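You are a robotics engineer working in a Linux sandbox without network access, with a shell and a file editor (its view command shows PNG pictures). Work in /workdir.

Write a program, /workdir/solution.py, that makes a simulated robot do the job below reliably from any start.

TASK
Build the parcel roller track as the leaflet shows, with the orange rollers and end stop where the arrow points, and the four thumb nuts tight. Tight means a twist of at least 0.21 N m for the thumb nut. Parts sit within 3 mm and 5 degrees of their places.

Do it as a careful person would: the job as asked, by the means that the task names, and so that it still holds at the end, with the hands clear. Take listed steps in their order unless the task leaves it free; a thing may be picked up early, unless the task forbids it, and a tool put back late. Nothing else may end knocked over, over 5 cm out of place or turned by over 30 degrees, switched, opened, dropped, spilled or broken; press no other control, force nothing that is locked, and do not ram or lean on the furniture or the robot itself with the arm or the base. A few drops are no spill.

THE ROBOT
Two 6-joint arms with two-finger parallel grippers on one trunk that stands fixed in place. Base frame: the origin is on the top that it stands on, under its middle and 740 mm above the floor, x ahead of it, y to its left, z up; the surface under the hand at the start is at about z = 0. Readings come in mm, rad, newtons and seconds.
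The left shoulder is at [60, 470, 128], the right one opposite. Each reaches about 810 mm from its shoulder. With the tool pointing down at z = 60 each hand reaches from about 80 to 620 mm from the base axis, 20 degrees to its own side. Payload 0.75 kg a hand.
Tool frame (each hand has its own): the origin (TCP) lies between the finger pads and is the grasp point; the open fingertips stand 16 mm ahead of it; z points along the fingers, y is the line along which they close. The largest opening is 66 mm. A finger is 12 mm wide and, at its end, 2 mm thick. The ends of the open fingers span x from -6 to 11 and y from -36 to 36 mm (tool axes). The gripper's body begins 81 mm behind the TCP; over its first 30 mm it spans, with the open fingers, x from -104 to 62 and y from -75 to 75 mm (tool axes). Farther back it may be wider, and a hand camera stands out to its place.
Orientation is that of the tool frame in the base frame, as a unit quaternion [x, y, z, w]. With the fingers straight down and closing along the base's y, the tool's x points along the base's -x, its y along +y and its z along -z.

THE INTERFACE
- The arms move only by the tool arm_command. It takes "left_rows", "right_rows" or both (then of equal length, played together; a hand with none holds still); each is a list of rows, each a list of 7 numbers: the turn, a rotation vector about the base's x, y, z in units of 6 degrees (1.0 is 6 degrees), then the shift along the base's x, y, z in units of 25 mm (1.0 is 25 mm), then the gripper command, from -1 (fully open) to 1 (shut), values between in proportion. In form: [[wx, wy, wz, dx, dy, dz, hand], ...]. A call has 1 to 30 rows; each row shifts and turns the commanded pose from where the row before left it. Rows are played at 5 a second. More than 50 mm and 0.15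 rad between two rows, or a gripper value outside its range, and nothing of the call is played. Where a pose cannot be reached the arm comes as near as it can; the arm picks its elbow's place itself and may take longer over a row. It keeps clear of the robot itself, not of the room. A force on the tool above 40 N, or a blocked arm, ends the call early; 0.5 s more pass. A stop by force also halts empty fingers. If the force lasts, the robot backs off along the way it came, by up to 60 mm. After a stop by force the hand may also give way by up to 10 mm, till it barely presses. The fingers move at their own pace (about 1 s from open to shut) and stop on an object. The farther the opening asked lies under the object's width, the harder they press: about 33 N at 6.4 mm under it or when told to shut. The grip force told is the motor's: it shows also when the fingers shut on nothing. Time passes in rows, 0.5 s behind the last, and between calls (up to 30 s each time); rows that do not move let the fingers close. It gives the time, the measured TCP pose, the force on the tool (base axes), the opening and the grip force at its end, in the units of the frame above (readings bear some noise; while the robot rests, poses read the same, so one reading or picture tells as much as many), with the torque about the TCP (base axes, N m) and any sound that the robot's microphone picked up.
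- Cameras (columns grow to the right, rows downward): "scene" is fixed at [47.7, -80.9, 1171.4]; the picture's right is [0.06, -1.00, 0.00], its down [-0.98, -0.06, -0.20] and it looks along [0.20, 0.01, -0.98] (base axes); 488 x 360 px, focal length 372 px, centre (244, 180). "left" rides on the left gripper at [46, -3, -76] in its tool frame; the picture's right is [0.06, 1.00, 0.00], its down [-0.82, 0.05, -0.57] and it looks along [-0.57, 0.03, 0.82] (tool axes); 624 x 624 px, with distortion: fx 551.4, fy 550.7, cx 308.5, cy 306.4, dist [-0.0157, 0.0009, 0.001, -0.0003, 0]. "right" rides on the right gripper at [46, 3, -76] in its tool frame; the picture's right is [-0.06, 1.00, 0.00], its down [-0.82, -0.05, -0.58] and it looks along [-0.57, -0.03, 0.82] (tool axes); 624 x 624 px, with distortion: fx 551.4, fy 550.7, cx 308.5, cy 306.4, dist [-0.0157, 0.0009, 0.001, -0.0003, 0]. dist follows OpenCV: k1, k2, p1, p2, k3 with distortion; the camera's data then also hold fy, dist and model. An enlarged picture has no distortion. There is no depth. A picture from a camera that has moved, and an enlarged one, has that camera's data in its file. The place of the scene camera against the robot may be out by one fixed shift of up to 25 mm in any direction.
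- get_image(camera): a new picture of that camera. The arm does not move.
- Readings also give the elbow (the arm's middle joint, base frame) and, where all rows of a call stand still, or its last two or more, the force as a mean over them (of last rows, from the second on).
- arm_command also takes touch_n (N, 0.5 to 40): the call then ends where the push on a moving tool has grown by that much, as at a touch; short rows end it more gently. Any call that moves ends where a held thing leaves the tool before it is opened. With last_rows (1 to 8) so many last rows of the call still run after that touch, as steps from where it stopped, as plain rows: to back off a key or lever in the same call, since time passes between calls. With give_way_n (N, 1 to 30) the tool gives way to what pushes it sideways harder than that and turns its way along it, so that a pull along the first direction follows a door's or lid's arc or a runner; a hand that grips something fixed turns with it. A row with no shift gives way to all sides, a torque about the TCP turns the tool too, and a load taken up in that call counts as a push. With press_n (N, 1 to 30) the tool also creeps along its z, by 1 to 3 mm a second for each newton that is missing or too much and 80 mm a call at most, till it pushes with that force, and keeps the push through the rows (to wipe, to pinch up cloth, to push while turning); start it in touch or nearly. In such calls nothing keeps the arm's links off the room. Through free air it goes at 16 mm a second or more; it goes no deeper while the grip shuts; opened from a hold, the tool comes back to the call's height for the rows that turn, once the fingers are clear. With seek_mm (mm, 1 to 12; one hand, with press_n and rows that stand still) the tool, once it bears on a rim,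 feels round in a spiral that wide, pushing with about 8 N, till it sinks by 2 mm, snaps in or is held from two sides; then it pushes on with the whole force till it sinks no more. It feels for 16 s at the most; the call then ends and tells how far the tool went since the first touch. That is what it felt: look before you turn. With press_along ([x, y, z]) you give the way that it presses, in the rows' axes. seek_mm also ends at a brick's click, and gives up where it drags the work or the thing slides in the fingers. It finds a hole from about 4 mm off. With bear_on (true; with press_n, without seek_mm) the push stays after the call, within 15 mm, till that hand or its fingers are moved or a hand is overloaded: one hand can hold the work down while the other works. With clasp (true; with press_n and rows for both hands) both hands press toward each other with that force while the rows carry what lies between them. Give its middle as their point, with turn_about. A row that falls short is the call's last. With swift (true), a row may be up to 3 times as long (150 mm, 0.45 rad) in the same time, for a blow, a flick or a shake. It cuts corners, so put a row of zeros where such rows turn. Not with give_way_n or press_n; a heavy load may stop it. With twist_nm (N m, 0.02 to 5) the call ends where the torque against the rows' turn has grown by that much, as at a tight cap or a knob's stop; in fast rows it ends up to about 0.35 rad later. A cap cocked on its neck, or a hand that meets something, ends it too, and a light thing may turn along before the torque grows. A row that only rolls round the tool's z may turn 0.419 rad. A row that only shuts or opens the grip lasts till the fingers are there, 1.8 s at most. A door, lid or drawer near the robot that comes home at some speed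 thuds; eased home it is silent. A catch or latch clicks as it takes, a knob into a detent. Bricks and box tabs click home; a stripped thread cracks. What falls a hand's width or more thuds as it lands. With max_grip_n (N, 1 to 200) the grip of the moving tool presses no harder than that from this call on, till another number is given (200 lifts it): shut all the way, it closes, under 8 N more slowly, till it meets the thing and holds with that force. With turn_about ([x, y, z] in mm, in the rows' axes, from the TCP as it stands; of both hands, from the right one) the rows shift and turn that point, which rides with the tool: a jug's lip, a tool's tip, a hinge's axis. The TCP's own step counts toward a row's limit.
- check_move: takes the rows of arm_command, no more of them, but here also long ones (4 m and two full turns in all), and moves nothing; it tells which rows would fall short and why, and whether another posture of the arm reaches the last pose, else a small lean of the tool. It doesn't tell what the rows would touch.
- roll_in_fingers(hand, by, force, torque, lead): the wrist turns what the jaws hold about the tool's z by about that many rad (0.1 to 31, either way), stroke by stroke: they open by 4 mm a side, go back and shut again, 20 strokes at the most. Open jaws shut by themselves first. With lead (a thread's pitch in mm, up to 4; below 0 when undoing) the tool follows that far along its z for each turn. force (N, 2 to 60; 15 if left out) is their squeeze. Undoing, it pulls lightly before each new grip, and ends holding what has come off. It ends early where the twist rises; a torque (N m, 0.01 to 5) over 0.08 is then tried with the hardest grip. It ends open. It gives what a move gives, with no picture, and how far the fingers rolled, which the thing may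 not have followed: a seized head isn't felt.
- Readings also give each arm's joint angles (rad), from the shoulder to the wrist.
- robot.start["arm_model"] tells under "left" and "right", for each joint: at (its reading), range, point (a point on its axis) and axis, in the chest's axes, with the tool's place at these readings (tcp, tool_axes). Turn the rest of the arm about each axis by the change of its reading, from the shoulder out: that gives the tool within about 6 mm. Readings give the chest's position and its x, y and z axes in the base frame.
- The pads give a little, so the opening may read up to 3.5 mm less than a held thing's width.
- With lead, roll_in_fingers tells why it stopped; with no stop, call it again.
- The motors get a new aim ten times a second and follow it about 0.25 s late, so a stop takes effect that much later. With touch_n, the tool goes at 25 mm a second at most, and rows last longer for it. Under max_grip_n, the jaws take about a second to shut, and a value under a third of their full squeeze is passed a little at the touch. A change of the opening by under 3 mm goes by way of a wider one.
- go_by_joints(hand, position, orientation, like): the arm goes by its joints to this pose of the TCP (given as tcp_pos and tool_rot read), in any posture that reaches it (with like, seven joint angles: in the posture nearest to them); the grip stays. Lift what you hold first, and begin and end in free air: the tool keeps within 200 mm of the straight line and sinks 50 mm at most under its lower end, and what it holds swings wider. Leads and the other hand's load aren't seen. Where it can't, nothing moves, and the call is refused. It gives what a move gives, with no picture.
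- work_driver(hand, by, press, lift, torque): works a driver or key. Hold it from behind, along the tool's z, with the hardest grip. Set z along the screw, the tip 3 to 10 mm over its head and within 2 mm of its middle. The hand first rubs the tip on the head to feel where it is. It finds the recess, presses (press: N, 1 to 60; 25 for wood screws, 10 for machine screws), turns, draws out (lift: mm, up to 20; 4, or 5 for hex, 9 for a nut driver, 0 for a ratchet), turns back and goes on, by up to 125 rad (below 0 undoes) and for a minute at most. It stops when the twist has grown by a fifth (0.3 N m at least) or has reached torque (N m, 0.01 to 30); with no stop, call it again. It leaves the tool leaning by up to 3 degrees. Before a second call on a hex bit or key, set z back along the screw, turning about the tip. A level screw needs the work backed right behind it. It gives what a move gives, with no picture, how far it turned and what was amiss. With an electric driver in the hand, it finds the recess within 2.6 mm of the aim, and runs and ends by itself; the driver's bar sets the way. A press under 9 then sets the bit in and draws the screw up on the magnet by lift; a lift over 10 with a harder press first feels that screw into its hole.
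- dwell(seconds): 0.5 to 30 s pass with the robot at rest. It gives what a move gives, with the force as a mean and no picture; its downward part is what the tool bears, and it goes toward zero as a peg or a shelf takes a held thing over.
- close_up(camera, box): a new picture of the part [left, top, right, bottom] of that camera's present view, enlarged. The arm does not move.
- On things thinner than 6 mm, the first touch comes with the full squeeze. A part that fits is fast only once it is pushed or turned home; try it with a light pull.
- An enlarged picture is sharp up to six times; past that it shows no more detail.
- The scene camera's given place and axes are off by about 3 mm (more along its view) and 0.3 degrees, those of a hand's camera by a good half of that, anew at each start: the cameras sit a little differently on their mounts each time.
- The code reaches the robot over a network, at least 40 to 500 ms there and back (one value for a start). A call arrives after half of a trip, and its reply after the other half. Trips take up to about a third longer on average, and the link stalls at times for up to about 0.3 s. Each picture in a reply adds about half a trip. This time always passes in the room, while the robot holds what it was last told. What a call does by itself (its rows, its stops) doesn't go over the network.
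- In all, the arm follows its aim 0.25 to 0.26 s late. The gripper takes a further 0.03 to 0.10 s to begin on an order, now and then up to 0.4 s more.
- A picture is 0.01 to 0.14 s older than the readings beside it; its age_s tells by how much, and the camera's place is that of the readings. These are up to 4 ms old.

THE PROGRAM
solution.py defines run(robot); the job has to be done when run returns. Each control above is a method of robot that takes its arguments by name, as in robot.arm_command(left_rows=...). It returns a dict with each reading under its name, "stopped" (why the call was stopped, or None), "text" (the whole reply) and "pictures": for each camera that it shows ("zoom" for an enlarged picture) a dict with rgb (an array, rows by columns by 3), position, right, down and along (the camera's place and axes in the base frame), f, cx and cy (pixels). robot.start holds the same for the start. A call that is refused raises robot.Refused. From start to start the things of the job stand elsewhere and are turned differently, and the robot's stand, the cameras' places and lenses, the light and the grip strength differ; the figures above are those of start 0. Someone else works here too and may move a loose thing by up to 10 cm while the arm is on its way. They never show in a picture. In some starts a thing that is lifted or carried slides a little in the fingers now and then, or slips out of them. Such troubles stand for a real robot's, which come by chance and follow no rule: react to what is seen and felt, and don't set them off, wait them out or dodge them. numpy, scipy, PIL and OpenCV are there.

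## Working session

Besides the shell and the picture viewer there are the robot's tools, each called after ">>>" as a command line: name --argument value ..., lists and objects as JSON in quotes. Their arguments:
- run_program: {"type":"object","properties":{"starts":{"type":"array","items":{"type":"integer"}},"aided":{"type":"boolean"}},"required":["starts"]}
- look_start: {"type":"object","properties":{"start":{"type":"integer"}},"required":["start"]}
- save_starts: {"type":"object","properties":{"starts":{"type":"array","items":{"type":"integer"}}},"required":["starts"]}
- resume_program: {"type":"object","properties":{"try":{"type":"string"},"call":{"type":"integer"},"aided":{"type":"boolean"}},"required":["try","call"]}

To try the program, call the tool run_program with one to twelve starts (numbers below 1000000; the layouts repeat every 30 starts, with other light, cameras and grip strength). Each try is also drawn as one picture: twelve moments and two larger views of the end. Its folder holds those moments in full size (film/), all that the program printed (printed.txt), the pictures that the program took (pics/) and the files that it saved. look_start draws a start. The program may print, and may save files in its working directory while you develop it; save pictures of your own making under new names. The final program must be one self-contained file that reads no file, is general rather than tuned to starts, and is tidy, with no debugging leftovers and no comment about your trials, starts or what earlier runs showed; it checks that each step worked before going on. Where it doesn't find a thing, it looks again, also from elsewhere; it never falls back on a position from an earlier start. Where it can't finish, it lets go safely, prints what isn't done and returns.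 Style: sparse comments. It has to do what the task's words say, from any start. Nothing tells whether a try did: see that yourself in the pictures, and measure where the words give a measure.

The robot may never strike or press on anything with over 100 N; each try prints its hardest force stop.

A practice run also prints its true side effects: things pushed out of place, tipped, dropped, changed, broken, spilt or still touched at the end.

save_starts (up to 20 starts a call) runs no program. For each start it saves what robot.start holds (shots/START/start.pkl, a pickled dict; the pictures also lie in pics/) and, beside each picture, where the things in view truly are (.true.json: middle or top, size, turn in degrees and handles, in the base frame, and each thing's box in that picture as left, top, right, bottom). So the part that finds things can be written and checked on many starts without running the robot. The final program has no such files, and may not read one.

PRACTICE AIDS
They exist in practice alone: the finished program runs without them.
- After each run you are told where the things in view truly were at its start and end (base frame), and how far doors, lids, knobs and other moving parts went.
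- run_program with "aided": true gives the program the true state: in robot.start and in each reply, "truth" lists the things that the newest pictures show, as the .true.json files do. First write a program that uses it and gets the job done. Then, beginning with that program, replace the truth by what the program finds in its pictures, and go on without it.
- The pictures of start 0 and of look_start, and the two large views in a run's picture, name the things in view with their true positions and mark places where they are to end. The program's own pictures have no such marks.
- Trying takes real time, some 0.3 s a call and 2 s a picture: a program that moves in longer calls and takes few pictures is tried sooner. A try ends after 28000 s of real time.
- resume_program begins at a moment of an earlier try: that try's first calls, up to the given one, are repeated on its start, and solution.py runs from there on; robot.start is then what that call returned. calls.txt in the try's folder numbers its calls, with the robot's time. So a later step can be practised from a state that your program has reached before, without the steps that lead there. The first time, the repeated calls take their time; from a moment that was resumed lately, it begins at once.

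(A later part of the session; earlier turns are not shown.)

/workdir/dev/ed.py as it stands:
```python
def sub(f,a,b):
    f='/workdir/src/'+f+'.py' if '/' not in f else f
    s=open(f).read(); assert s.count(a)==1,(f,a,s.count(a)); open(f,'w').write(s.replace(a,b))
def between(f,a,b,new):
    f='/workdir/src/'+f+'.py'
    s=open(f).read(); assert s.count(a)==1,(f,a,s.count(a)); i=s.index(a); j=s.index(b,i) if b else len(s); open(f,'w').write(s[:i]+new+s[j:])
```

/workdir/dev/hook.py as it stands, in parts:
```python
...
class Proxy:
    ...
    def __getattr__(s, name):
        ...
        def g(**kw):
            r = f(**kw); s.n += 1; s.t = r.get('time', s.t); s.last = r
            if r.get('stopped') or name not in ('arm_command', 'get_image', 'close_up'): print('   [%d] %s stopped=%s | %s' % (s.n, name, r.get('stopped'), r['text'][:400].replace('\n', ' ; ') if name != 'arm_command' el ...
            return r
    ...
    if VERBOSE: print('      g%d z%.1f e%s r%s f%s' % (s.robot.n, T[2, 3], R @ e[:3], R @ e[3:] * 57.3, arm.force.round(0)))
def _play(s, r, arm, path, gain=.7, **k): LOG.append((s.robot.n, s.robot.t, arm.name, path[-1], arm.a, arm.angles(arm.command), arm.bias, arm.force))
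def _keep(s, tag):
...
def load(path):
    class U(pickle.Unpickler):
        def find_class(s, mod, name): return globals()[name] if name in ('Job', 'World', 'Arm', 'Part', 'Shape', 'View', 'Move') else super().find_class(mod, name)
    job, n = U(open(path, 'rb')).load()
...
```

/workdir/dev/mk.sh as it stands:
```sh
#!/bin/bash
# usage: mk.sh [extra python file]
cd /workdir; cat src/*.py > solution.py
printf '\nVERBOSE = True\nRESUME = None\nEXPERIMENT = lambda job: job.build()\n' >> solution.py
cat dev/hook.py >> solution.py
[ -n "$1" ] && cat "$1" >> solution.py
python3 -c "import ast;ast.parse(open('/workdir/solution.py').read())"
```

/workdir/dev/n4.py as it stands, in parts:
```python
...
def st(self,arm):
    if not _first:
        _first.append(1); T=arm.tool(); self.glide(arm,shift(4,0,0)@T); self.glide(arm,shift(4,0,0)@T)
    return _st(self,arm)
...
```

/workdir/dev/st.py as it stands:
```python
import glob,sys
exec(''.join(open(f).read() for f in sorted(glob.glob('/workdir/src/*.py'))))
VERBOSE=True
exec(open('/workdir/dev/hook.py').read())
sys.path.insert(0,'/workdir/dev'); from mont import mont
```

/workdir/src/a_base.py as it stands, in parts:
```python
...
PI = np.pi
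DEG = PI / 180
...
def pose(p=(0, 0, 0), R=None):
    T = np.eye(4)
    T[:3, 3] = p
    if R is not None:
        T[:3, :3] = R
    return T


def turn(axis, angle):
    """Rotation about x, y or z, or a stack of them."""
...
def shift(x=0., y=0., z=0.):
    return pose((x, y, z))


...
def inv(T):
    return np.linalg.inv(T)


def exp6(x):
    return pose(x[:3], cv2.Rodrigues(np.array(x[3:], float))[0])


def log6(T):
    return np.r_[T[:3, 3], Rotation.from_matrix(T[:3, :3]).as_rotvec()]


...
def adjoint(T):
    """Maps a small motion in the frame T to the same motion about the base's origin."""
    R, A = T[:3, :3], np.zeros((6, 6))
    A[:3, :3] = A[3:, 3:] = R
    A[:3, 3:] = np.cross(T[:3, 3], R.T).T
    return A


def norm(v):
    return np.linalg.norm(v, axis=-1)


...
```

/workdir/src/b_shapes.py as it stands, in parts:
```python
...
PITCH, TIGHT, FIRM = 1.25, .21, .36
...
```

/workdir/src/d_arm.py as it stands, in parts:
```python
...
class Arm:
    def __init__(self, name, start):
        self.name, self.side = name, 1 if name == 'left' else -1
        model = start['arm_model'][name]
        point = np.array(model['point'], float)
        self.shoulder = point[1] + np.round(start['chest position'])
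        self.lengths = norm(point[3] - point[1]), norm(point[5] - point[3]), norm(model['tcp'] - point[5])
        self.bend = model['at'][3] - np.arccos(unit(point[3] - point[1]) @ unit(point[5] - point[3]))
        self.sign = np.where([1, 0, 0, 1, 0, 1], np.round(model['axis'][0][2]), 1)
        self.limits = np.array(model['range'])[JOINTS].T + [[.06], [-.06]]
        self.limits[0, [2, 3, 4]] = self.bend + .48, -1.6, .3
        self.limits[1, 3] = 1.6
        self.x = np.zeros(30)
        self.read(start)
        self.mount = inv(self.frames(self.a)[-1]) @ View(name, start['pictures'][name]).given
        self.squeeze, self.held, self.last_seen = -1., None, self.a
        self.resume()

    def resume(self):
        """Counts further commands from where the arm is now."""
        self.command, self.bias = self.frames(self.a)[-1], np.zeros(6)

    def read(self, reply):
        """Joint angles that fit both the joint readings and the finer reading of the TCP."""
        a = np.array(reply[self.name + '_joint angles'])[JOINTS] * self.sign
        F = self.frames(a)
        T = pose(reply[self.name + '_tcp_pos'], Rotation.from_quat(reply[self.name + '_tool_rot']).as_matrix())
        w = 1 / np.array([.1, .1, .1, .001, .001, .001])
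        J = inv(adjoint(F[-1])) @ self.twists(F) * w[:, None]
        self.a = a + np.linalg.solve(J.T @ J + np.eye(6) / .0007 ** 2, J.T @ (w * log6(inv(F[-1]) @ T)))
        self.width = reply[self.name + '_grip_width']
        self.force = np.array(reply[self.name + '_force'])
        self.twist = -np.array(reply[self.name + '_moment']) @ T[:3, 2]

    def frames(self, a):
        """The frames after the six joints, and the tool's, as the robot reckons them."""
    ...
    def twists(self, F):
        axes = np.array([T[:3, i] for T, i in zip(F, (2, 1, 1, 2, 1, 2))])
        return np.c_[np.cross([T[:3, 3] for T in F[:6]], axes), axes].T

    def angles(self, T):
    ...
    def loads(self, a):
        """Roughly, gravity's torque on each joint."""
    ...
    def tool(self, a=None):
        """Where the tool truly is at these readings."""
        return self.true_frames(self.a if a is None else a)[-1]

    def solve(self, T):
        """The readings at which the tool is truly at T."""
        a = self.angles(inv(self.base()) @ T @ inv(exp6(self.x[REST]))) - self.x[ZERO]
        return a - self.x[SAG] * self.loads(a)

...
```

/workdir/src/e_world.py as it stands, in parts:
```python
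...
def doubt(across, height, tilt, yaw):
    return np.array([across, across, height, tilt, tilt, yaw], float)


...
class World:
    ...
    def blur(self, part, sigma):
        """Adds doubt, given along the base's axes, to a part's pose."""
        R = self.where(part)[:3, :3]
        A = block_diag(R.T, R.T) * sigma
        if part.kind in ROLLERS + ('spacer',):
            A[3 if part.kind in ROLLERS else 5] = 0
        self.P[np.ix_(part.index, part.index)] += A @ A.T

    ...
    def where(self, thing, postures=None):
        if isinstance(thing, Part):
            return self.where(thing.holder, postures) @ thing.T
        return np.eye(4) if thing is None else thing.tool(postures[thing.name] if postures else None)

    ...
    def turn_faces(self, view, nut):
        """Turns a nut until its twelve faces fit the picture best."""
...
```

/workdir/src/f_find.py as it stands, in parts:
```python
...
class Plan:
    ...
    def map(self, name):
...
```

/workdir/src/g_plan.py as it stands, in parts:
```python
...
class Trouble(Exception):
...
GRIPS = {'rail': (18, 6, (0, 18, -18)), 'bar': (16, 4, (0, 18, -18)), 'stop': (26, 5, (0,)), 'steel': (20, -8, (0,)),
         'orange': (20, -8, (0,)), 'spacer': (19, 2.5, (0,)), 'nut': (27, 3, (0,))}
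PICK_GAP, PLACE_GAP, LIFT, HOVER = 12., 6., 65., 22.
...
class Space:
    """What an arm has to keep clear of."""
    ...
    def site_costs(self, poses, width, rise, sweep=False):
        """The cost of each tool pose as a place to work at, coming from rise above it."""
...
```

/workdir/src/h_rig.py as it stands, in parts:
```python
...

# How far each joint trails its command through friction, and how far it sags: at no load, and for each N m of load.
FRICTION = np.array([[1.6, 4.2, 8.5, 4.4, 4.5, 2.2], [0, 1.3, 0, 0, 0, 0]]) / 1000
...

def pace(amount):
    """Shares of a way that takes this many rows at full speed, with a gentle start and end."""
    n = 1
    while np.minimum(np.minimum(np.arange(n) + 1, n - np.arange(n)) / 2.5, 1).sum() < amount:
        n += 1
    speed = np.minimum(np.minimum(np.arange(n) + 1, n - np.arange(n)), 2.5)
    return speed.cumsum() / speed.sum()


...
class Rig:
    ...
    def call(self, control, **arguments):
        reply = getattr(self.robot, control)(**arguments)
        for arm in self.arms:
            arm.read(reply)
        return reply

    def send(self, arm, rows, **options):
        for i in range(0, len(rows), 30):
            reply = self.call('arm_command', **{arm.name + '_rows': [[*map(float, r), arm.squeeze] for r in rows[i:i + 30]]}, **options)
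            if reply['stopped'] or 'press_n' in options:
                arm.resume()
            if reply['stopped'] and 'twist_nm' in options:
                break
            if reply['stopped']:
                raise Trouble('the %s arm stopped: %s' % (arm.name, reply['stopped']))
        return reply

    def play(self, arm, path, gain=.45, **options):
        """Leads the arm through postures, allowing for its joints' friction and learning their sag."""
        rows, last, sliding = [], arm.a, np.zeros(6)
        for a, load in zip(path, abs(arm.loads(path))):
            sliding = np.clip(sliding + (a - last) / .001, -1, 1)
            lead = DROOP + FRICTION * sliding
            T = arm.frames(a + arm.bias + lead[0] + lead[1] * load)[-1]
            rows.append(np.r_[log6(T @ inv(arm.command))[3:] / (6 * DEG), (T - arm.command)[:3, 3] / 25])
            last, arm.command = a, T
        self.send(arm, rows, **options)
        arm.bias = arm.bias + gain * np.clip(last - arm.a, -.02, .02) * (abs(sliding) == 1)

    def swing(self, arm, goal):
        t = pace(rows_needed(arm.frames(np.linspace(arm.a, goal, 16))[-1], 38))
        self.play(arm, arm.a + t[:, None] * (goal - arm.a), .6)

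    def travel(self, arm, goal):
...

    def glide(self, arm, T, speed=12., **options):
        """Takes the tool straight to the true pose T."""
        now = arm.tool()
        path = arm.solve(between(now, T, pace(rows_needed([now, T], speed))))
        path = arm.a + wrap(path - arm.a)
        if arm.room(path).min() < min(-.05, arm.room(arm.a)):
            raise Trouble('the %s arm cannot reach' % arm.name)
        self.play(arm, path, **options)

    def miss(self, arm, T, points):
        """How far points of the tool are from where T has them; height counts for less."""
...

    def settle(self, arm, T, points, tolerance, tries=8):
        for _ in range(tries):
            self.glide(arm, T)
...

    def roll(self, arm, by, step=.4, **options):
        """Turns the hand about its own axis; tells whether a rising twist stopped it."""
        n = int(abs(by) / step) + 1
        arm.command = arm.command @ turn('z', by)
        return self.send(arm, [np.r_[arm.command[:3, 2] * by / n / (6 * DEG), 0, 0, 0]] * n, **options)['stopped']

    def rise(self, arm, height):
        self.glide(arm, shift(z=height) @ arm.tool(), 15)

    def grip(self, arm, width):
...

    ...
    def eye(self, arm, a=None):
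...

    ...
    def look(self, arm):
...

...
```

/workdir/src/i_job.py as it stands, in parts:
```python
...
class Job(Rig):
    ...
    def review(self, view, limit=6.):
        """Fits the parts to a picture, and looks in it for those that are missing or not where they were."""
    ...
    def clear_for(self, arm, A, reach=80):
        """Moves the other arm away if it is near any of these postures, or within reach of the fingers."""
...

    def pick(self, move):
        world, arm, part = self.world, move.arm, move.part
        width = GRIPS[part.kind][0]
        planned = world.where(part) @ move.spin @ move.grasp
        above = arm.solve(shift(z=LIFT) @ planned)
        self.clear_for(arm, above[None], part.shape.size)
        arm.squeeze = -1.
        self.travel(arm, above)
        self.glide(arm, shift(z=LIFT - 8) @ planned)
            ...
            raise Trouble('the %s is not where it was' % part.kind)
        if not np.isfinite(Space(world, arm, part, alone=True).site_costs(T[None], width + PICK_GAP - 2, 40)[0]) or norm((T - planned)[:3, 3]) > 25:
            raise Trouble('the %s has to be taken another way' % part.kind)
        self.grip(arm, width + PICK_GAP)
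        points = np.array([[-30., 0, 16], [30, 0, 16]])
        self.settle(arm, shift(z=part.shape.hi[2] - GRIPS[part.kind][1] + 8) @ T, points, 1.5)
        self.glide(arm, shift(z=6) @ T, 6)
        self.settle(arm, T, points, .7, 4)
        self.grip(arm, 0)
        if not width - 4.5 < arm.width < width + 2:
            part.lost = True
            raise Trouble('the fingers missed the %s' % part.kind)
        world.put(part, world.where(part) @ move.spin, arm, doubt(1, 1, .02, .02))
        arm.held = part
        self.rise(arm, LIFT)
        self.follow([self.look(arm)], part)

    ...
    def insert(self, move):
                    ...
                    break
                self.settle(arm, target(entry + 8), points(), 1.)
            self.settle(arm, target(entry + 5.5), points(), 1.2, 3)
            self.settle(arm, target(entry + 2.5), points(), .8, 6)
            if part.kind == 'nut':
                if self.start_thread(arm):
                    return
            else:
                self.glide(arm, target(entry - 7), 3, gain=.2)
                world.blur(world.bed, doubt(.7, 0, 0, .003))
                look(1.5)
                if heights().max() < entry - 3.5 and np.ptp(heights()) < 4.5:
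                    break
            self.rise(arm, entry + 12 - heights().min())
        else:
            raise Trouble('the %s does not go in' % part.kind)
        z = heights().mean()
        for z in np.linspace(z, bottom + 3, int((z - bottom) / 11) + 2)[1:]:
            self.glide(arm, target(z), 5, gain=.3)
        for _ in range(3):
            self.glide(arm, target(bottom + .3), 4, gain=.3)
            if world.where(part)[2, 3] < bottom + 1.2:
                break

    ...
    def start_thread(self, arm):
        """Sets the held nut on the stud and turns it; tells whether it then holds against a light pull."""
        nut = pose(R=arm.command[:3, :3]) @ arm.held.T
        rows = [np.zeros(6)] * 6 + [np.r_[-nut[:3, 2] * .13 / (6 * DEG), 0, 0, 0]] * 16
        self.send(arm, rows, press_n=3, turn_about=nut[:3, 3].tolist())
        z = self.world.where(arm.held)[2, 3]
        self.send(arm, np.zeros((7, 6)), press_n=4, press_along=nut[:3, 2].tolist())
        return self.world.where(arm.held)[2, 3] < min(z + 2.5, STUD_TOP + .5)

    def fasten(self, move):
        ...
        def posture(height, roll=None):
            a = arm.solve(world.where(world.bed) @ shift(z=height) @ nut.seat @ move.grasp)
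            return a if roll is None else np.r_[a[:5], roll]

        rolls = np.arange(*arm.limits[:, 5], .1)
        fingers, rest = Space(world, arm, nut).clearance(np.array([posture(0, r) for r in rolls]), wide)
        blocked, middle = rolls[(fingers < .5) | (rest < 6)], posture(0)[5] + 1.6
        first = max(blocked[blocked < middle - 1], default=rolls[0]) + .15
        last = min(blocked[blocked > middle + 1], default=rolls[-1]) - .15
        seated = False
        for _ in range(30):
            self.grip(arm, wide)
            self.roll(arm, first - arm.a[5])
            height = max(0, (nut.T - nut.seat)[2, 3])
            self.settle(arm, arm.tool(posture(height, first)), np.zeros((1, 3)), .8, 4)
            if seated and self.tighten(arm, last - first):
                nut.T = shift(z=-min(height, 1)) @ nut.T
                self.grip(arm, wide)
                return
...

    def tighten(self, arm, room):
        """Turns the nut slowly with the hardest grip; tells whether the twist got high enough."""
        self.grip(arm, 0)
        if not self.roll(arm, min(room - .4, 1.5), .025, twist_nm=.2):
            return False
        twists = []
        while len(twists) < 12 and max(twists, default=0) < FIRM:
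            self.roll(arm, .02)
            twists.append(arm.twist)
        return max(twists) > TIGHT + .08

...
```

```bash
cd /workdir; cat > /tmp/e.py <<'E'
exec(open('/workdir/dev/ed.py').read())
sub('d_arm',"""        self.squeeze, self.held, self.last_seen = -1., None, self.a
        self.resume()

    def resume(self):
        \"\"\"Counts further commands from where the arm is now.\"\"\"
        self.command, self.bias = self.frames(self.a)[-1], np.zeros(6)
""","""        self.squeeze, self.held, self.last_seen = -1., None, self.a
        self.drive = Drive(self)
""")
sub('d_arm',"""        self.force = np.array(reply[self.name + '_force'])
""","")
open('/workdir/src/d_arm.py','a').write('''

# For each joint: its sag for each N m of load, and how far it trails through friction at no load and for each N m.
DROOP = np.array([0, 2.55, 2.15, 10, 3.2, 0]) / 1000
FRICTION = np.array([[2.5, 3.2, 7.3, 2.3, 2.9, 2.7], [0, 1.45, 0, 5, 5, 0]]) / 1000


class Drive:
    """A Kalman filter over where an arm's command stands, a drifting offset of each joint, and each joint's friction."""

    def __init__(self, arm):
        self.arm, self.offset, self.scale = arm, np.zeros(6), np.ones(6)
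        self.P = np.diag(np.r_[np.zeros(6), np.full(6, .002), np.full(6, .25)] ** 2)
        self.resume()

    def friction(self, a):
        return FRICTION[0] + FRICTION[1] * abs(self.arm.loads(a))

    def aim(self, a, sliding):
        """The command that brings joints which slide that way to a."""
        return self.arm.frames(a - DROOP * self.arm.loads(a) - self.offset + self.scale * self.friction(a) * sliding)[-1]

    def jacobian(self):
        F = self.arm.frames(self.arm.a)
        return inv(adjoint(F[-1]) @ block_diag(F[-1][:3, :3].T, np.eye(3))) @ self.arm.twists(F)

    def resume(self):
        """After a stop, the command is one that holds the arm where it is."""
        self.command = self.aim(self.arm.a, 0)
        A = self.jacobian() * self.friction(self.arm.a) * .7
        self.P[:6] = self.P[:, :6] = 0
        self.P[:6, :6] = A @ A.T

    def learn(self, start, goal, sliding):
        a, friction, way = self.arm.a, self.friction(goal), norm(goal - start)
        size, keep = np.sqrt(friction / .003), np.exp(-way / .15 - .05)
        self.offset *= keep
        self.P[6:12] *= keep
        self.P[:, 6:12] *= keep
        self.P[6:12, 6:12] += np.diag((1 - keep ** 2) * (.0023 * size) ** 2)
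        k = (abs(sliding) == 1) & (((a - start) * sliding > .001) | (abs(goal - start) > .003))
        H = np.c_[inv(self.jacobian()), np.eye(6), -np.diag(friction * sliding)][k]
        gain = self.P @ H.T @ inv(H @ self.P @ H.T + np.diag((.002 * size[k]) ** 2))
        x = gain @ np.clip(a - goal, -.02, .02)[k]
        self.P -= gain @ H @ self.P
        self.command = pose(x[:3]) @ self.command @ exp6(np.r_[0, 0, 0, x[3:6]])
        self.offset, self.scale = self.offset + x[6:12], np.clip(self.scale + x[12:], .4, 2)
''')
between('h_rig',"# How far each joint trails","def pace","")
between('h_rig',"    def send(self","    def swing(",'''    def send(self, arm, rows, **options):
        for i in range(0, len(rows), 30):
            reply = self.call('arm_command', **{arm.name + '_rows': [[*map(float, r), arm.squeeze] for r in rows[i:i + 30]]}, **options)
            if reply['stopped'] or 'press_n' in options:
                arm.drive.resume()
            if reply['stopped'] and 'twist_nm' in options:
                break
            if reply['stopped']:
                raise Trouble('the %s arm %s' % (arm.name, reply['stopped']))
        return reply

    def play(self, arm, path):
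        """Leads the arm through postures, allowing for its joints' friction and sag."""
        drive, start = arm.drive, arm.a
        rows, sliding = [], np.zeros(6)
        for last, a in zip([start, *path], path):
            sliding = np.clip(sliding + (a - last) / .001, -1, 1)
            T = drive.aim(a, sliding)
            rows.append(np.r_[log6(T @ inv(drive.command))[3:] / (6 * DEG), (T - drive.command)[:3, 3] / 25])
            drive.command = T
        self.send(arm, rows)
        drive.learn(start, path[-1], sliding)

''')
sub('h_rig',"(goal - arm.a), .6)","(goal - arm.a))")
sub('h_rig',"def glide(self, arm, T, speed=12., **options):","def glide(self, arm, T, speed=12.):")
sub('h_rig',"self.play(arm, path, **options)","self.play(arm, path)")
between('h_rig',"    def roll(","    def rise(",'''    def roll(self, arm, by, step=.4, **options):
        """Turns the hand about its own axis; tells whether a rising twist stopped it."""
        n, drive = int(abs(by) / step) + 1, arm.drive
        drive.command = drive.command @ turn('z', by)
        reply = self.send(arm, [np.r_[drive.command[:3, 2] * by / n / (6 * DEG), 0, 0, 0]] * n, **options)
        return 'torque' in (reply['stopped'] or '')

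''')
sub('i_job',", 3, gain=.2)",", 3)")
sub('i_job',", 5, gain=.3)",", 5)")
sub('i_job',", 4, gain=.3)",", 4)")
sub('i_job',"nut = pose(R=arm.command[:3, :3]) @ arm.held.T","nut = pose(R=arm.drive.command[:3, :3]) @ arm.held.T")
between('i_job',"    def pick(self, move):","        self.grip(arm, 0)\n        if not width",'''    def sight(self, move):
        """Looks at the part from the hand that is to take it; gives the pose to grip it in."""
        world, arm, part = self.world, move.arm, move.part
        planned = world.where(part) @ move.spin @ move.grasp
        world.blur(part, doubt(1, 0, 0, .5 / part.shape.size))
        view = self.look(arm)
        if part.kind == 'nut':
            world.turn_faces(view, part)
        n, share = self.review(view).get(part, (0, 0))
        T = world.where(part) @ move.spin @ move.grasp
        moved = norm((T - planned)[:3, 3])
        if share < .5 or part.lost:
            part.lost |= moved < 5
            raise Trouble('the %s is not where it was' % part.kind)
        if moved > 25 or np.isinf(Space(world, arm, part, alone=True).site_costs(T[None], GRIPS[part.kind][0] + PICK_GAP - 2, 40)[0]):
            raise Trouble('the %s has to be taken another way' % part.kind)
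        return T

    def pick(self, move):
        world, arm, part = self.world, move.arm, move.part
        width, tips, _ = GRIPS[part.kind]
        T = world.where(part) @ move.spin @ move.grasp
        above = arm.solve(shift(z=LIFT) @ T)
        self.clear_for(arm, above[None], part.shape.size)
        arm.squeeze = -1.
        self.travel(arm, above)
        self.glide(arm, shift(z=LIFT - 8) @ T)
        T = self.sight(move)
        self.grip(arm, width + PICK_GAP)
        points, over = np.array([[-30., 0, 16], [30, 0, 16]]), shift(z=part.shape.hi[2] - tips + 8)
        self.glide(arm, over @ T)
        T = self.sight(move)
        if self.miss(arm, over @ T, points) > 2:
            self.settle(arm, over @ T, points, 2, 4)
        self.glide(arm, shift(z=6) @ T, 6)
        self.settle(arm, T, points, .8, 4)
''')
between('i_job',"        seated = False\n","    def tighten(",'''        seated, axis = False, np.array([[0, 0, 12.]])
        for _ in range(30):
            height = max(0, (nut.T - nut.seat)[2, 3])
            self.grip(arm, wide)
            self.glide(arm, arm.tool(posture(height + 18, arm.a[5])))
            self.roll(arm, first - arm.a[5])
            self.settle(arm, arm.tool(posture(height + 13, first)), axis, 1.8, 4)
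            self.settle(arm, arm.tool(posture(height, first)), axis, .8, 5)
            if seated and self.tighten(arm, last - first):
                nut.T = shift(z=-min(height, 1)) @ nut.T
                self.grip(arm, wide)
                return
            if not seated:
                self.grip(arm, GRIPS['nut'][0] - 3)
                stopped = self.roll(arm, last - first, twist_nm=.1)
            drop = PITCH * (arm.a[5] - first) / (2 * PI)
            nut.T = shift(z=-min(drop, height)) @ nut.T
            seated = not seated and stopped or height - drop < -.3
        raise Trouble('a nut does not get tight')

''')
sub('/workdir/dev/hook.py',"def _play(s, r, arm, path, gain=.7, **k): LOG.append((s.robot.n, s.robot.t, arm.name, path[-1], arm.a, arm.angles(arm.command), arm.bias, arm.force))",
"def _play(s, r, arm, path): LOG.append((s.robot.n, s.robot.t, arm.name, path[-1], arm.a, arm.angles(arm.drive.command), np.r_[arm.drive.offset, arm.drive.scale], arm.force))\ndef _read(s, r, reply): s.force = np.array(reply[s.name + '_force'])\n_wrap(Arm, 'read', _read)")
sub('/workdir/dev/hook.py',"'View', 'Move')","'View', 'Move', 'Drive')")
sub('/workdir/dev/hook.py',"print('   [%d] %s stopped=%s | %s' % (s.n, name, r.get('stopped'),","print('   [%d] %s stopped=%s | %s' % (s.n, name, str(r.get('stopped')).split(';')[0],")
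E
python3 /tmp/e.py; dev/mk.sh; python3 -c "
exec(open('/workdir/dev/st.py').read())
import pickle
s=pickle.load(open('/workdir/shots/0/start.pkl','rb'))
a=Arm('left',s); print(a.drive.command-a.frames(a.a)[-1], np.sqrt(np.diag(a.drive.P)))
a.drive.learn(a.a-.1,a.a+.003,np.ones(6)); print(a.drive.command-a.frames(a.a)[-1],a.drive.offset*1000,a.drive.scale)
a.drive.learn(a.a,a.a,np.zeros(6))
"; free -m
```

```text
[[-0.   -0.    0.02 -1.3 ]
 [ 0.    0.   -0.01  0.98]
 [-0.02 -0.01 -0.    5.78]
 [ 0.    0.    0.    0.  ]] [1.29 1.05 2.55 0.01 0.01 0.   0.   0.   0.   0.   0.   0.   0.25 0.25 0.25 0.25 0.25 0.25]
[[-0.    0.    0.02 -1.55]
 [ 0.    0.   -0.01  0.67]
 [-0.02 -0.01 -0.    6.73]
 [ 0.    0.    0.    0.  ]] [-1.18 -0.62 -0.73 -1.21 -1.12 -1.15] [1.04 1.02 1.03 1.04 1.04 1.04]
               total        used        free      shared  buff/cache   available
Mem:            3987         386        3542          13         278        3600
Swap:              0           0           0
```

>>> run_program --starts '[1,2,3,4,5,6,7,8]' --aided true

```text
start 1: the program ran to its end; ended at 1368 s after 861 calls; force stops 1, the hardest at 42 N; side effects: none; picture: runs/026_start1/film.png
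truly, at the start (base frame, mm): track bed middle [204.0, 79.0, 39.0], turned -96.0 degrees; notched rail middle [320.0, 287.0, 15.0], turned 2.0 degrees; guide bar middle [474.0, 500.0, 8.0], turned 83.0 degrees; spacer middle [386.0, 140.0, 6.0], turned 113.0 degrees; notched rail middle [322.0, -174.0, 15.0], turned -1.0 degrees; guide bar middle [248.0, -228.0, 8.0], turned 4.0 degrees; spacer middle [408.0, -77.0, 6.0], turned -4.0 degrees; end stop middle [432.0, 83.0, 12.0], turned 0.0 degrees; steel roller middle [207.0, 450.0, 24.0], turned 0.0 degrees; steel roller middle [207.0, -330.0, 24.0], turned 0.0 degrees; steel roller middle [319.0, 450.0, 24.0], turned 0.0 degrees; steel roller middle [321.0, -330.0, 24.0], turned 0.0 degrees; steel roller middle [375.0, 450.0, 24.0], turned 0.0 degrees; brake roller middle [265.0, 450.0, 24.0], turned 0.0 degrees; brake roller middle [263.0, -330.0, 24.0], turned 0.0 degrees; thumb nut middle [358.0, 49.0, 8.0], turned -74.0 degrees
truly, at the end (base frame, mm): track bed middle [204.0, 79.0, 39.0], turned -96.0 degrees; notched rail middle [264.0, 73.0, 26.0], turned -96.0 degrees; guide bar middle [474.0, 500.0, 8.0], turned 83.0 degrees; spacer middle [386.0, 140.0, 6.0], turned 113.0 degrees; notched rail middle [145.0, 85.0, 26.0], turned 84.0 degrees; guide bar middle [248.0, -228.0, 8.0], turned 4.0 degrees; spacer middle [408.0, -77.0, 6.0], turned -4.0 degrees; end stop middle [432.0, 83.0, 12.0], turned 0.0 degrees; steel roller middle [215.0, 187.0, 33.0], turned 84.0 degrees; steel roller middle [204.0, 79.0, 33.0], turned -96.0 degrees; steel roller middle [209.0, 114.0, 33.0], turned 84.0 degrees; steel roller middle [202.0, 44.0, 33.0], turned -96.0 degrees; steel roller middle [210.0, 152.0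, 33.0], turned 84.0 degrees; brake roller middle [196.0, 8.0, 33.0], turned 84.0 degrees; brake roller middle [193.0, -48.0, 44.0], turned 85.0 degrees; thumb nut middle [358.0, 49.0, 8.0], turned -74.0 degrees
^^^^^^^^^^^^^^^^^^
  File "solution.py", line 1917, in g
    r = f(s, *a, **k)
  File "solution.py", line 1859, in step
    self.search(kind)
    ~~~~~~~~~~~^^^^^^
  File "solution.py", line 1587, in search
    raise Trouble('a %s is not to be found' % kind)
sol.Trouble: a orange is not to be found

END call 861 t 1367.0 cpu 96 MB 225

start 2: the program ran to its end; ended at 182 s after 64 calls; force stops 0; side effects: track rail1 is still touched; picture: runs/026_start2/film.png
truly, at the start (base frame, mm): track bed middle [194.0, 13.0, 39.0], turned 98.0 degrees; notched rail middle [302.0, 223.0, 15.0], turned 3.0 degrees; guide bar middle [249.0, 285.0, 8.0], turned -179.0 degrees; spacer middle [503.0, 190.0, 6.0], turned -90.0 degrees; notched rail middle [423.0, -226.0, 15.0], turned -3.0 degrees; guide bar middle [381.0, -270.0, 8.0], turned 0.0 degrees; spacer middle [422.0, -134.0, 6.0], turned 160.0 degrees; end stop middle [481.0, -22.0, 12.0], turned 7.0 degrees; steel roller middle [257.0, 400.0, 24.0], turned 0.0 degrees; steel roller middle [257.0, -380.0, 24.0], turned 0.0 degrees; steel roller middle [369.0, 400.0, 24.0], turned 0.0 degrees; steel roller middle [371.0, -380.0, 24.0], turned 0.0 degrees; steel roller middle [425.0, 400.0, 24.0], turned 0.0 degrees; brake roller middle [315.0, 400.0, 24.0], turned 0.0 degrees; brake roller middle [313.0, -380.0, 24.0], turned 0.0 degrees; thumb nut middle [563.0, 451.0, 8.0], turned 1.0 degrees
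truly, at the end (base frame, mm): track bed middle [194.0, 13.0, 39.0], turned 98.0 degrees; notched rail middle [302.0, 223.0, 15.0], turned 3.0 degrees; guide bar middle [249.0, 285.0, 8.0], turned -179.0 degrees; spacer middle [503.0, 190.0, 6.0], turned -90.0 degrees; notched rail middle [425.0, -225.0, 128.0], turned -4.0 degrees; guide bar middle [381.0, -270.0, 8.0], turned 0.0 degrees; spacer middle [422.0, -134.0, 6.0], turned 160.0 degrees; end stop middle [481.0, -22.0, 12.0], turned 7.0 degrees; steel roller middle [257.0, 400.0, 24.0], turned 0.0 degrees; steel roller middle [257.0, -380.0, 24.0], turned 0.0 degrees; steel roller middle [369.0, 400.0, 24.0], turned 0.0 degrees; steel roller middle [371.0, -380.0, 24.0], turned 0.0 degrees; steel roller middle [425.0, 400.0, 24.0], turned 0.0 degrees; brake roller middle [315.0, 400.0, 24.0], turned 0.0 degrees; brake roller middle [313.0, -380.0, 24.0], turned 0.0 degrees; thumb nut middle [563.0, 451.0, 8.0], turned 1.0 degrees
in insert
    self.travel(arm, above)
    ~~~~~~~~~~~^^^^^^^^^^^^
  File "solution.py", line 1356, in travel
    route = Space(self.world, arm).route(goal)
  File "solution.py", line 1213, in route
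    raise Trouble('no free way for the %s arm' % arm.name)
sol.Trouble: no free way for the right arm

END call 64 t 182.1 cpu 75 MB 244

start 3: the program ran to its end; ended at 1896 s after 1083 calls; force stops 2, the hardest at 40 N; side effects: none; picture: runs/026_start3/film.png
truly, at the start (base frame, mm): track bed middle [224.0, 5.0, 39.0], turned 96.0 degrees; notched rail middle [381.0, 254.0, 15.0], turned -1.0 degrees; guide bar middle [354.0, 305.0, 8.0], turned -2.0 degrees; spacer middle [427.0, -114.0, 6.0], turned 64.0 degrees; notched rail middle [347.0, -227.0, 15.0], turned 2.0 degrees; guide bar middle [328.0, -278.0, 8.0], turned 5.0 degrees; spacer middle [397.0, 40.0, 6.0], turned 45.0 degrees; end stop middle [487.0, -15.0, 12.0], turned -6.0 degrees; steel roller middle [257.0, 400.0, 24.0], turned 0.0 degrees; steel roller middle [257.0, -380.0, 24.0], turned 0.0 degrees; steel roller middle [369.0, 400.0, 24.0], turned 0.0 degrees; steel roller middle [371.0, -380.0, 24.0], turned 0.0 degrees; steel roller middle [425.0, 400.0, 24.0], turned 0.0 degrees; brake roller middle [315.0, 400.0, 24.0], turned 0.0 degrees; brake roller middle [313.0, -380.0, 24.0], turned 0.0 degrees; thumb nut middle [541.0, 384.0, 8.0], turned 8.0 degrees
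truly, at the end (base frame, mm): track bed middle [224.0, 6.0, 39.0], turned 96.0 degrees; notched rail middle [284.0, 13.0, 26.0], turned -84.0 degrees; guide bar middle [164.0, 0.0, 49.0], turned -84.0 degrees; notched rail middle [165.0, 0.0, 26.0], turned 96.0 degrees; guide bar middle [284.0, 12.0, 49.0], turned 96.0 degrees; spacer middle [299.0, -129.0, 63.0], turned 77.0 degrees; end stop middle [210.0, 147.0, 69.0], turned 96.0 degrees; steel roller middle [220.0, 42.0, 33.0], turned 96.0 degrees; steel roller middle [235.0, -101.0, 33.0], turned -84.0 degrees; steel roller middle [227.0, -30.0, 33.0], turned 96.0 degrees; steel roller middle [231.0, -65.0, 33.0], turned -84.0 degrees; steel roller middle [223.0, 7.0, 33.0], turned 96.0 degrees; brake roller middle [212.0, 114.0, 33.0], turned 96.0 degrees; brake roller middle [217.0, 79.0, 33.0], turned 96.0 degrees; thumb nut middle [150.0, 141.0, 76.0], turned 62.0 degrees; thumb nut middle [269.0, 154.0, 76.0], turned -71.0 degrees
END call 1083 t 1895.8 cpu 80 MB 244

start 4: the program ran to its end; ended at 1914 s after 1052 calls; force stops 0; side effects: none; picture: runs/026_start4/film.png
truly, at the start (base frame, mm): track bed middle [232.0, 25.0, 39.0], turned -75.0 degrees; notched rail middle [358.0, 242.0, 15.0], turned -5.0 degrees; guide bar middle [441.0, 305.0, 8.0], turned -1.0 degrees; spacer middle [476.0, -131.0, 6.0], turned 32.0 degrees; notched rail middle [381.0, -215.0, 15.0], turned 0.0 degrees; guide bar middle [330.0, -261.0, 8.0], turned 3.0 degrees; spacer middle [434.0, -135.0, 6.0], turned 7.0 degrees; end stop middle [422.0, -32.0, 12.0], turned 145.0 degrees; steel roller middle [257.0, 400.0, 24.0], turned 0.0 degrees; steel roller middle [257.0, -380.0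, 24.0], turned 0.0 degrees; steel roller middle [369.0, 400.0, 24.0], turned 0.0 degrees; steel roller middle [371.0, -380.0, 24.0], turned 0.0 degrees; steel roller middle [425.0, 400.0, 24.0], turned 0.0 degrees; brake roller middle [315.0, 400.0, 24.0], turned 0.0 degrees; brake roller middle [313.0, -380.0, 24.0], turned 0.0 degrees; thumb nut middle [398.0, 177.0, 8.0], turned -152.0 degrees
truly, at the end (base frame, mm): track bed middle [232.0, 25.0, 39.0], turned -76.0 degrees; notched rail middle [290.0, 39.0, 26.0], turned -76.0 degrees; guide bar middle [291.0, 40.0, 49.0], turned -76.0 degrees; notched rail middle [174.0, 9.0, 26.0], turned 104.0 degrees; guide bar middle [174.0, 9.0, 49.0], turned 104.0 degrees; end stop middle [268.0, -113.0, 69.0], turned 104.0 degrees; steel roller middle [222.0, 59.0, 33.0], turned 104.0 degrees; steel roller middle [231.0, 24.0, 33.0], turned -76.0 degrees; steel roller middle [205.0, 128.0, 33.0], turned 104.0 degrees; steel roller middle [240.0, -11.0, 33.0], turned -76.0 degrees; steel roller middle [213.0, 94.0, 33.0], turned 104.0 degrees; brake roller middle [249.0, -46.0, 33.0], turned 104.0 degrees; brake roller middle [258.0, -80.0, 33.0], turned -76.0 degrees; thumb nut middle [255.0, 177.0, 76.0], turned -55.0 degrees; thumb nut middle [326.0, -98.0, 76.0], turned -26.0 degrees; thumb nut middle [139.0, 147.0, 76.0], turned 39.0 degrees
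END call 1052 t 1913.4 cpu 103 MB 227

start 5: the program ran to its end; ended at 475 s after 276 calls; force stops 0; side effects: none; picture: runs/026_start5/film.png
truly, at the start (base frame, mm): track bed middle [288.0, 44.0, 39.0], turned 94.0 degrees; notched rail middle [320.0, 243.0, 15.0], turned 179.0 degrees; guide bar middle [263.0, 295.0, 8.0], turned 177.0 degrees; spacer middle [583.0, 271.0, 6.0], turned -23.0 degrees; notched rail middle [299.0, -213.0, 15.0], turned 3.0 degrees; guide bar middle [425.0, -262.0, 8.0], turned 1.0 degrees; spacer middle [310.0, -150.0, 6.0], turned 173.0 degrees; end stop middle [478.0, 14.0, 12.0], turned 6.0 degrees; steel roller middle [257.0, 400.0, 24.0], turned 0.0 degrees; steel roller middle [257.0, -380.0, 24.0], turned 0.0 degrees; steel roller middle [369.0, 400.0, 24.0], turned 0.0 degrees; steel roller middle [371.0, -380.0, 24.0], turned 0.0 degrees; steel roller middle [425.0, 400.0, 24.0], turned 0.0 degrees; brake roller middle [315.0, 400.0, 24.0], turned 0.0 degrees; brake roller middle [313.0, -380.0, 24.0], turned 0.0 degrees; thumb nut middle [415.0, 105.0, 8.0], turned 22.0 degrees
truly, at the end (base frame, mm): track bed middle [288.0, 44.0, 39.0], turned 94.0 degrees; notched rail middle [347.0, 49.0, 26.0], turned 94.0 degrees; guide bar middle [263.0, 295.0, 8.0], turned 177.0 degrees; spacer middle [583.0, 271.0, 6.0], turned -23.0 degrees; notched rail middle [228.0, 41.0, 26.0], turned 94.0 degrees; guide bar middle [425.0, -262.0, 8.0], turned 1.0 degrees; spacer middle [310.0, -150.0, 6.0], turned 173.0 degrees; end stop middle [478.0, 14.0, 12.0], turned 6.0 degrees; steel roller middle [290.0, 9.0, 33.0], turned 93.0 degrees; steel roller middle [257.0, -380.0, 24.0],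 turned 0.0 degrees; steel roller middle [285.0, 81.0, 33.0], turned 94.0 degrees; steel roller middle [295.0, -63.0, 33.0], turned -86.0 degrees; steel roller middle [287.0, 46.0, 33.0], turned 94.0 degrees; brake roller middle [315.0, 400.0, 24.0], turned 0.0 degrees; brake roller middle [313.0, -380.0, 24.0], turned 0.0 degrees; thumb nut middle [415.0, 105.0, 8.0], turned 22.0 degrees
ile "solution.py", line 1860, in step
    self.move = next_move(self.world, kind, goals)
                ~~~~~~~~~^^^^^^^^^^^^^^^^^^^^^^^^^
  File "solution.py", line 1293, in next_move
    raise Trouble('no arm can bring a %s to its place' % kind)
sol.Trouble: no arm can bring a steel to its place

END call 276 t 475.1 cpu 115 MB 232

start 6: the program ran to its end; ended at 1505 s after 1003 calls; force stops 0; side effects: track nut3 is still touched; picture: runs/026_start6/film.png
truly, at the start (base frame, mm): track bed middle [293.0, 2.0, 39.0], turned -88.0 degrees; notched rail middle [275.0, 224.0, 15.0], turned 4.0 degrees; guide bar middle [400.0, 302.0, 8.0], turned -2.0 degrees; notched rail middle [343.0, -232.0, 15.0], turned -1.0 degrees; guide bar middle [437.0, -281.0, 8.0], turned -1.0 degrees; end stop middle [491.0, 7.0, 12.0], turned -5.0 degrees; steel roller middle [257.0, 400.0, 24.0], turned 0.0 degrees; steel roller middle [257.0, -380.0, 24.0], turned 0.0 degrees; steel roller middle [369.0, 400.0, 24.0], turned 0.0 degrees; steel roller middle [371.0, -380.0, 24.0], turned 0.0 degrees; steel roller middle [425.0, 400.0, 24.0], turned 0.0 degrees; brake roller middle [315.0, 400.0, 24.0], turned 0.0 degrees; brake roller middle [313.0, -380.0, 24.0], turned 0.0 degrees; thumb nut middle [612.0, 328.0, 8.0], turned -19.0 degrees; thumb nut middle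 [484.0, 171.0, 8.0], turned -142.0 degrees; thumb nut middle [422.0, -162.0, 8.0], turned 17.0 degrees
truly, at the end (base frame, mm): track bed middle [293.0, 2.0, 39.0], turned -88.0 degrees; notched rail middle [353.0, 5.0, 26.0], turned -88.0 degrees; guide bar middle [234.0, 0.0, 49.0], turned -88.0 degrees; notched rail middle [233.0, 0.0, 26.0], turned 92.0 degrees; guide bar middle [352.0, 4.0, 49.0], turned 92.0 degrees; spacer middle [347.0, 146.0, 63.0], turned 158.0 degrees; end stop middle [299.0, -139.0, 69.0], turned -88.0 degrees; steel roller middle [290.0, 110.0, 33.0], turned 92.0 degrees; steel roller middle [295.0, -33.0, 33.0], turned -88.0 degrees; steel roller middle [290.0, 74.0, 33.0], turned 92.0 degrees; steel roller middle [293.0, 3.0, 33.0], turned -88.0 degrees; steel roller middle [292.0, 39.0, 33.0], turned 92.0 degrees; brake roller middle [296.0, -70.0, 33.0], turned 92.0 degrees; brake roller middle [298.0, -105.0, 33.0], turned -88.0 degrees; thumb nut middle [612.0, 328.0, 8.0], turned -19.0 degrees; thumb nut middle [484.0, 171.0, 8.0], turned -142.0 degrees
ion.py", line 1865, in step
    self.place(self.move)
    ~~~~~~~~~~^^^^^^^^^^^
  File "solution.py", line 1732, in place
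    self.insert(move)
    ~~~~~~~~~~~^^^^^^
  File "solution.py", line 1714, in insert
    raise Trouble('the %s does not go in' % part.kind)
sol.Trouble: the nut does not go in

END call 1003 t 1504.8 cpu 114 MB 243

start 7: the program ran to its end; ended at 435 s after 289 calls; force stops 1, the hardest at 40 N; side effects: none; picture: runs/026_start7/film.png
truly, at the start (base frame, mm): track bed middle [309.0, 37.0, 39.0], turned -94.0 degrees; notched rail middle [280.0, 234.0, 15.0], turned -2.0 degrees; guide bar middle [272.0, 283.0, 8.0], turned -4.0 degrees; spacer middle [139.0, 138.0, 6.0], turned -72.0 degrees; notched rail middle [378.0, -221.0, 15.0], turned 0.0 degrees; guide bar middle [393.0, -264.0, 8.0], turned 1.0 degrees; spacer middle [105.0, -119.0, 6.0], turned -156.0 degrees; end stop middle [501.0, -14.0, 12.0], turned -4.0 degrees; steel roller middle [257.0, 400.0, 24.0], turned 0.0 degrees; steel roller middle [257.0, -380.0, 24.0], turned 0.0 degrees; steel roller middle [369.0, 400.0, 24.0], turned 0.0 degrees; steel roller middle [371.0, -380.0, 24.0], turned 0.0 degrees; steel roller middle [425.0, 400.0, 24.0], turned 0.0 degrees; brake roller middle [315.0, 400.0, 24.0], turned 0.0 degrees; thumb nut middle [519.0, 304.0, 8.0], turned -55.0 degrees; thumb nut middle [434.0, -61.0, 8.0], turned 44.0 degrees
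truly, at the end (base frame, mm): track bed middle [310.0, 37.0, 39.0], turned -94.0 degrees; notched rail middle [369.0, 32.0, 26.0], turned -94.0 degrees; guide bar middle [272.0, 283.0, 8.0], turned -4.0 degrees; spacer middle [139.0, 138.0, 6.0], turned -72.0 degrees; notched rail middle [250.0, 41.0, 26.0], turned 86.0 degrees; guide bar middle [393.0, -264.0, 8.0], turned 1.0 degrees; spacer middle [105.0, -119.0, 6.0], turned -156.0 degrees; end stop middle [501.0, -14.0, 12.0], turned -4.0 degrees; steel roller middle [313.0, 109.0, 33.0], turned 86.0 degrees; steel roller middle [307.0, 1.0, 33.0], turned -94.0 degrees; steel roller middle [317.0, 144.0, 33.0], turned 86.0 degrees; steel roller middle [371.0, -380.0, 24.0], turned 0.0 degrees; steel roller middle [311.0, 73.0, 33.0], turned 86.0 degrees; brake roller middle [315.0, 400.0, 24.0], turned 0.0 degrees; brake roller middle [313.0, -380.0, 24.0], turned 0.0 degrees; thumb nut middle [519.0, 304.0, 8.0], turned -55.0 degrees
ile "solution.py", line 1860, in step
    self.move = next_move(self.world, kind, goals)
                ~~~~~~~~~^^^^^^^^^^^^^^^^^^^^^^^^^
  File "solution.py", line 1293, in next_move
    raise Trouble('no arm can bring a %s to its place' % kind)
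sol.Trouble: no arm can bring a steel to its place

END call 289 t 435.4 cpu 129 MB 249

start 8: the program ran to its end; ended at 1410 s after 947 calls; force stops 0; side effects: track nut2 is still touched; picture: runs/026_start8/film.png
truly, at the start (base frame, mm): track bed middle [251.0, 60.0, 39.0], turned -90.0 degrees; notched rail middle [170.0, 300.0, 15.0], turned -1.0 degrees; guide bar middle [371.0, 353.0, 8.0], turned 3.0 degrees; spacer middle [126.0, 101.0, 6.0], turned 112.0 degrees; notched rail middle [310.0, -142.0, 15.0], turned 2.0 degrees; guide bar middle [102.0, -237.0, 8.0], turned -180.0 degrees; spacer middle [125.0, 201.0, 6.0], turned -112.0 degrees; end stop middle [415.0, 148.0, 12.0], turned -175.0 degrees; steel roller middle [207.0, 450.0, 24.0], turned 0.0 degrees; steel roller middle [207.0, -330.0, 24.0], turned 0.0 degrees; steel roller middle [319.0, 450.0, 24.0], turned 0.0 degrees; steel roller middle [321.0, -330.0, 24.0], turned 0.0 degrees; steel roller middle [375.0, 450.0, 24.0], turned 0.0 degrees; brake roller middle [265.0, 450.0, 24.0], turned 0.0 degrees; brake roller middle [263.0, -330.0, 24.0], turned 0.0 degrees; thumb nut middle [436.0, -15.0, 8.0], turned 126.0 degrees
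truly, at the end (base frame, mm): track bed middle [250.0, 60.0, 39.0], turned -89.0 degrees; notched rail middle [309.0, 61.0, 26.0], turned -89.0 degrees; guide bar middle [309.0, 62.0, 49.0], turned -89.0 degrees; notched rail middle [189.0, 60.0, 26.0], turned 91.0 degrees; guide bar middle [189.0, 59.0, 49.0], turned -89.0 degrees; spacer middle [307.0, 203.0, 63.0], turned -171.0 degrees; end stop middle [251.0, -81.0, 69.0], turned -89.0 degrees; steel roller middle [245.0, 168.0, 33.0], turned 91.0 degrees; steel roller middle [247.0, 60.0, 33.0], turned -89.0 degrees; steel roller middle [246.0, 96.0, 33.0], turned 90.0 degrees; steel roller middle [247.0, 24.0, 33.0], turned -89.0 degrees; steel roller middle [246.0, 132.0, 33.0], turned 91.0 degrees; brake roller middle [248.0, -12.0, 33.0], turned 91.0 degrees; brake roller middle [249.0, -48.0, 33.0], turned -89.0 degrees; thumb nut middle [308.0, 203.0, 76.0], turned -176.0 degrees; thumb nut middle [188.0, 202.0, 76.0], turned -28.0 degrees
in insert
    self.travel(arm, above)
    ~~~~~~~~~~~^^^^^^^^^^^^
  File "solution.py", line 1356, in travel
    route = Space(self.world, arm).route(goal)
  File "solution.py", line 1213, in route
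    raise Trouble('no free way for the %s arm' % arm.name)
sol.Trouble: no free way for the right arm

END call 947 t 1410.4 cpu 137 MB 223
```

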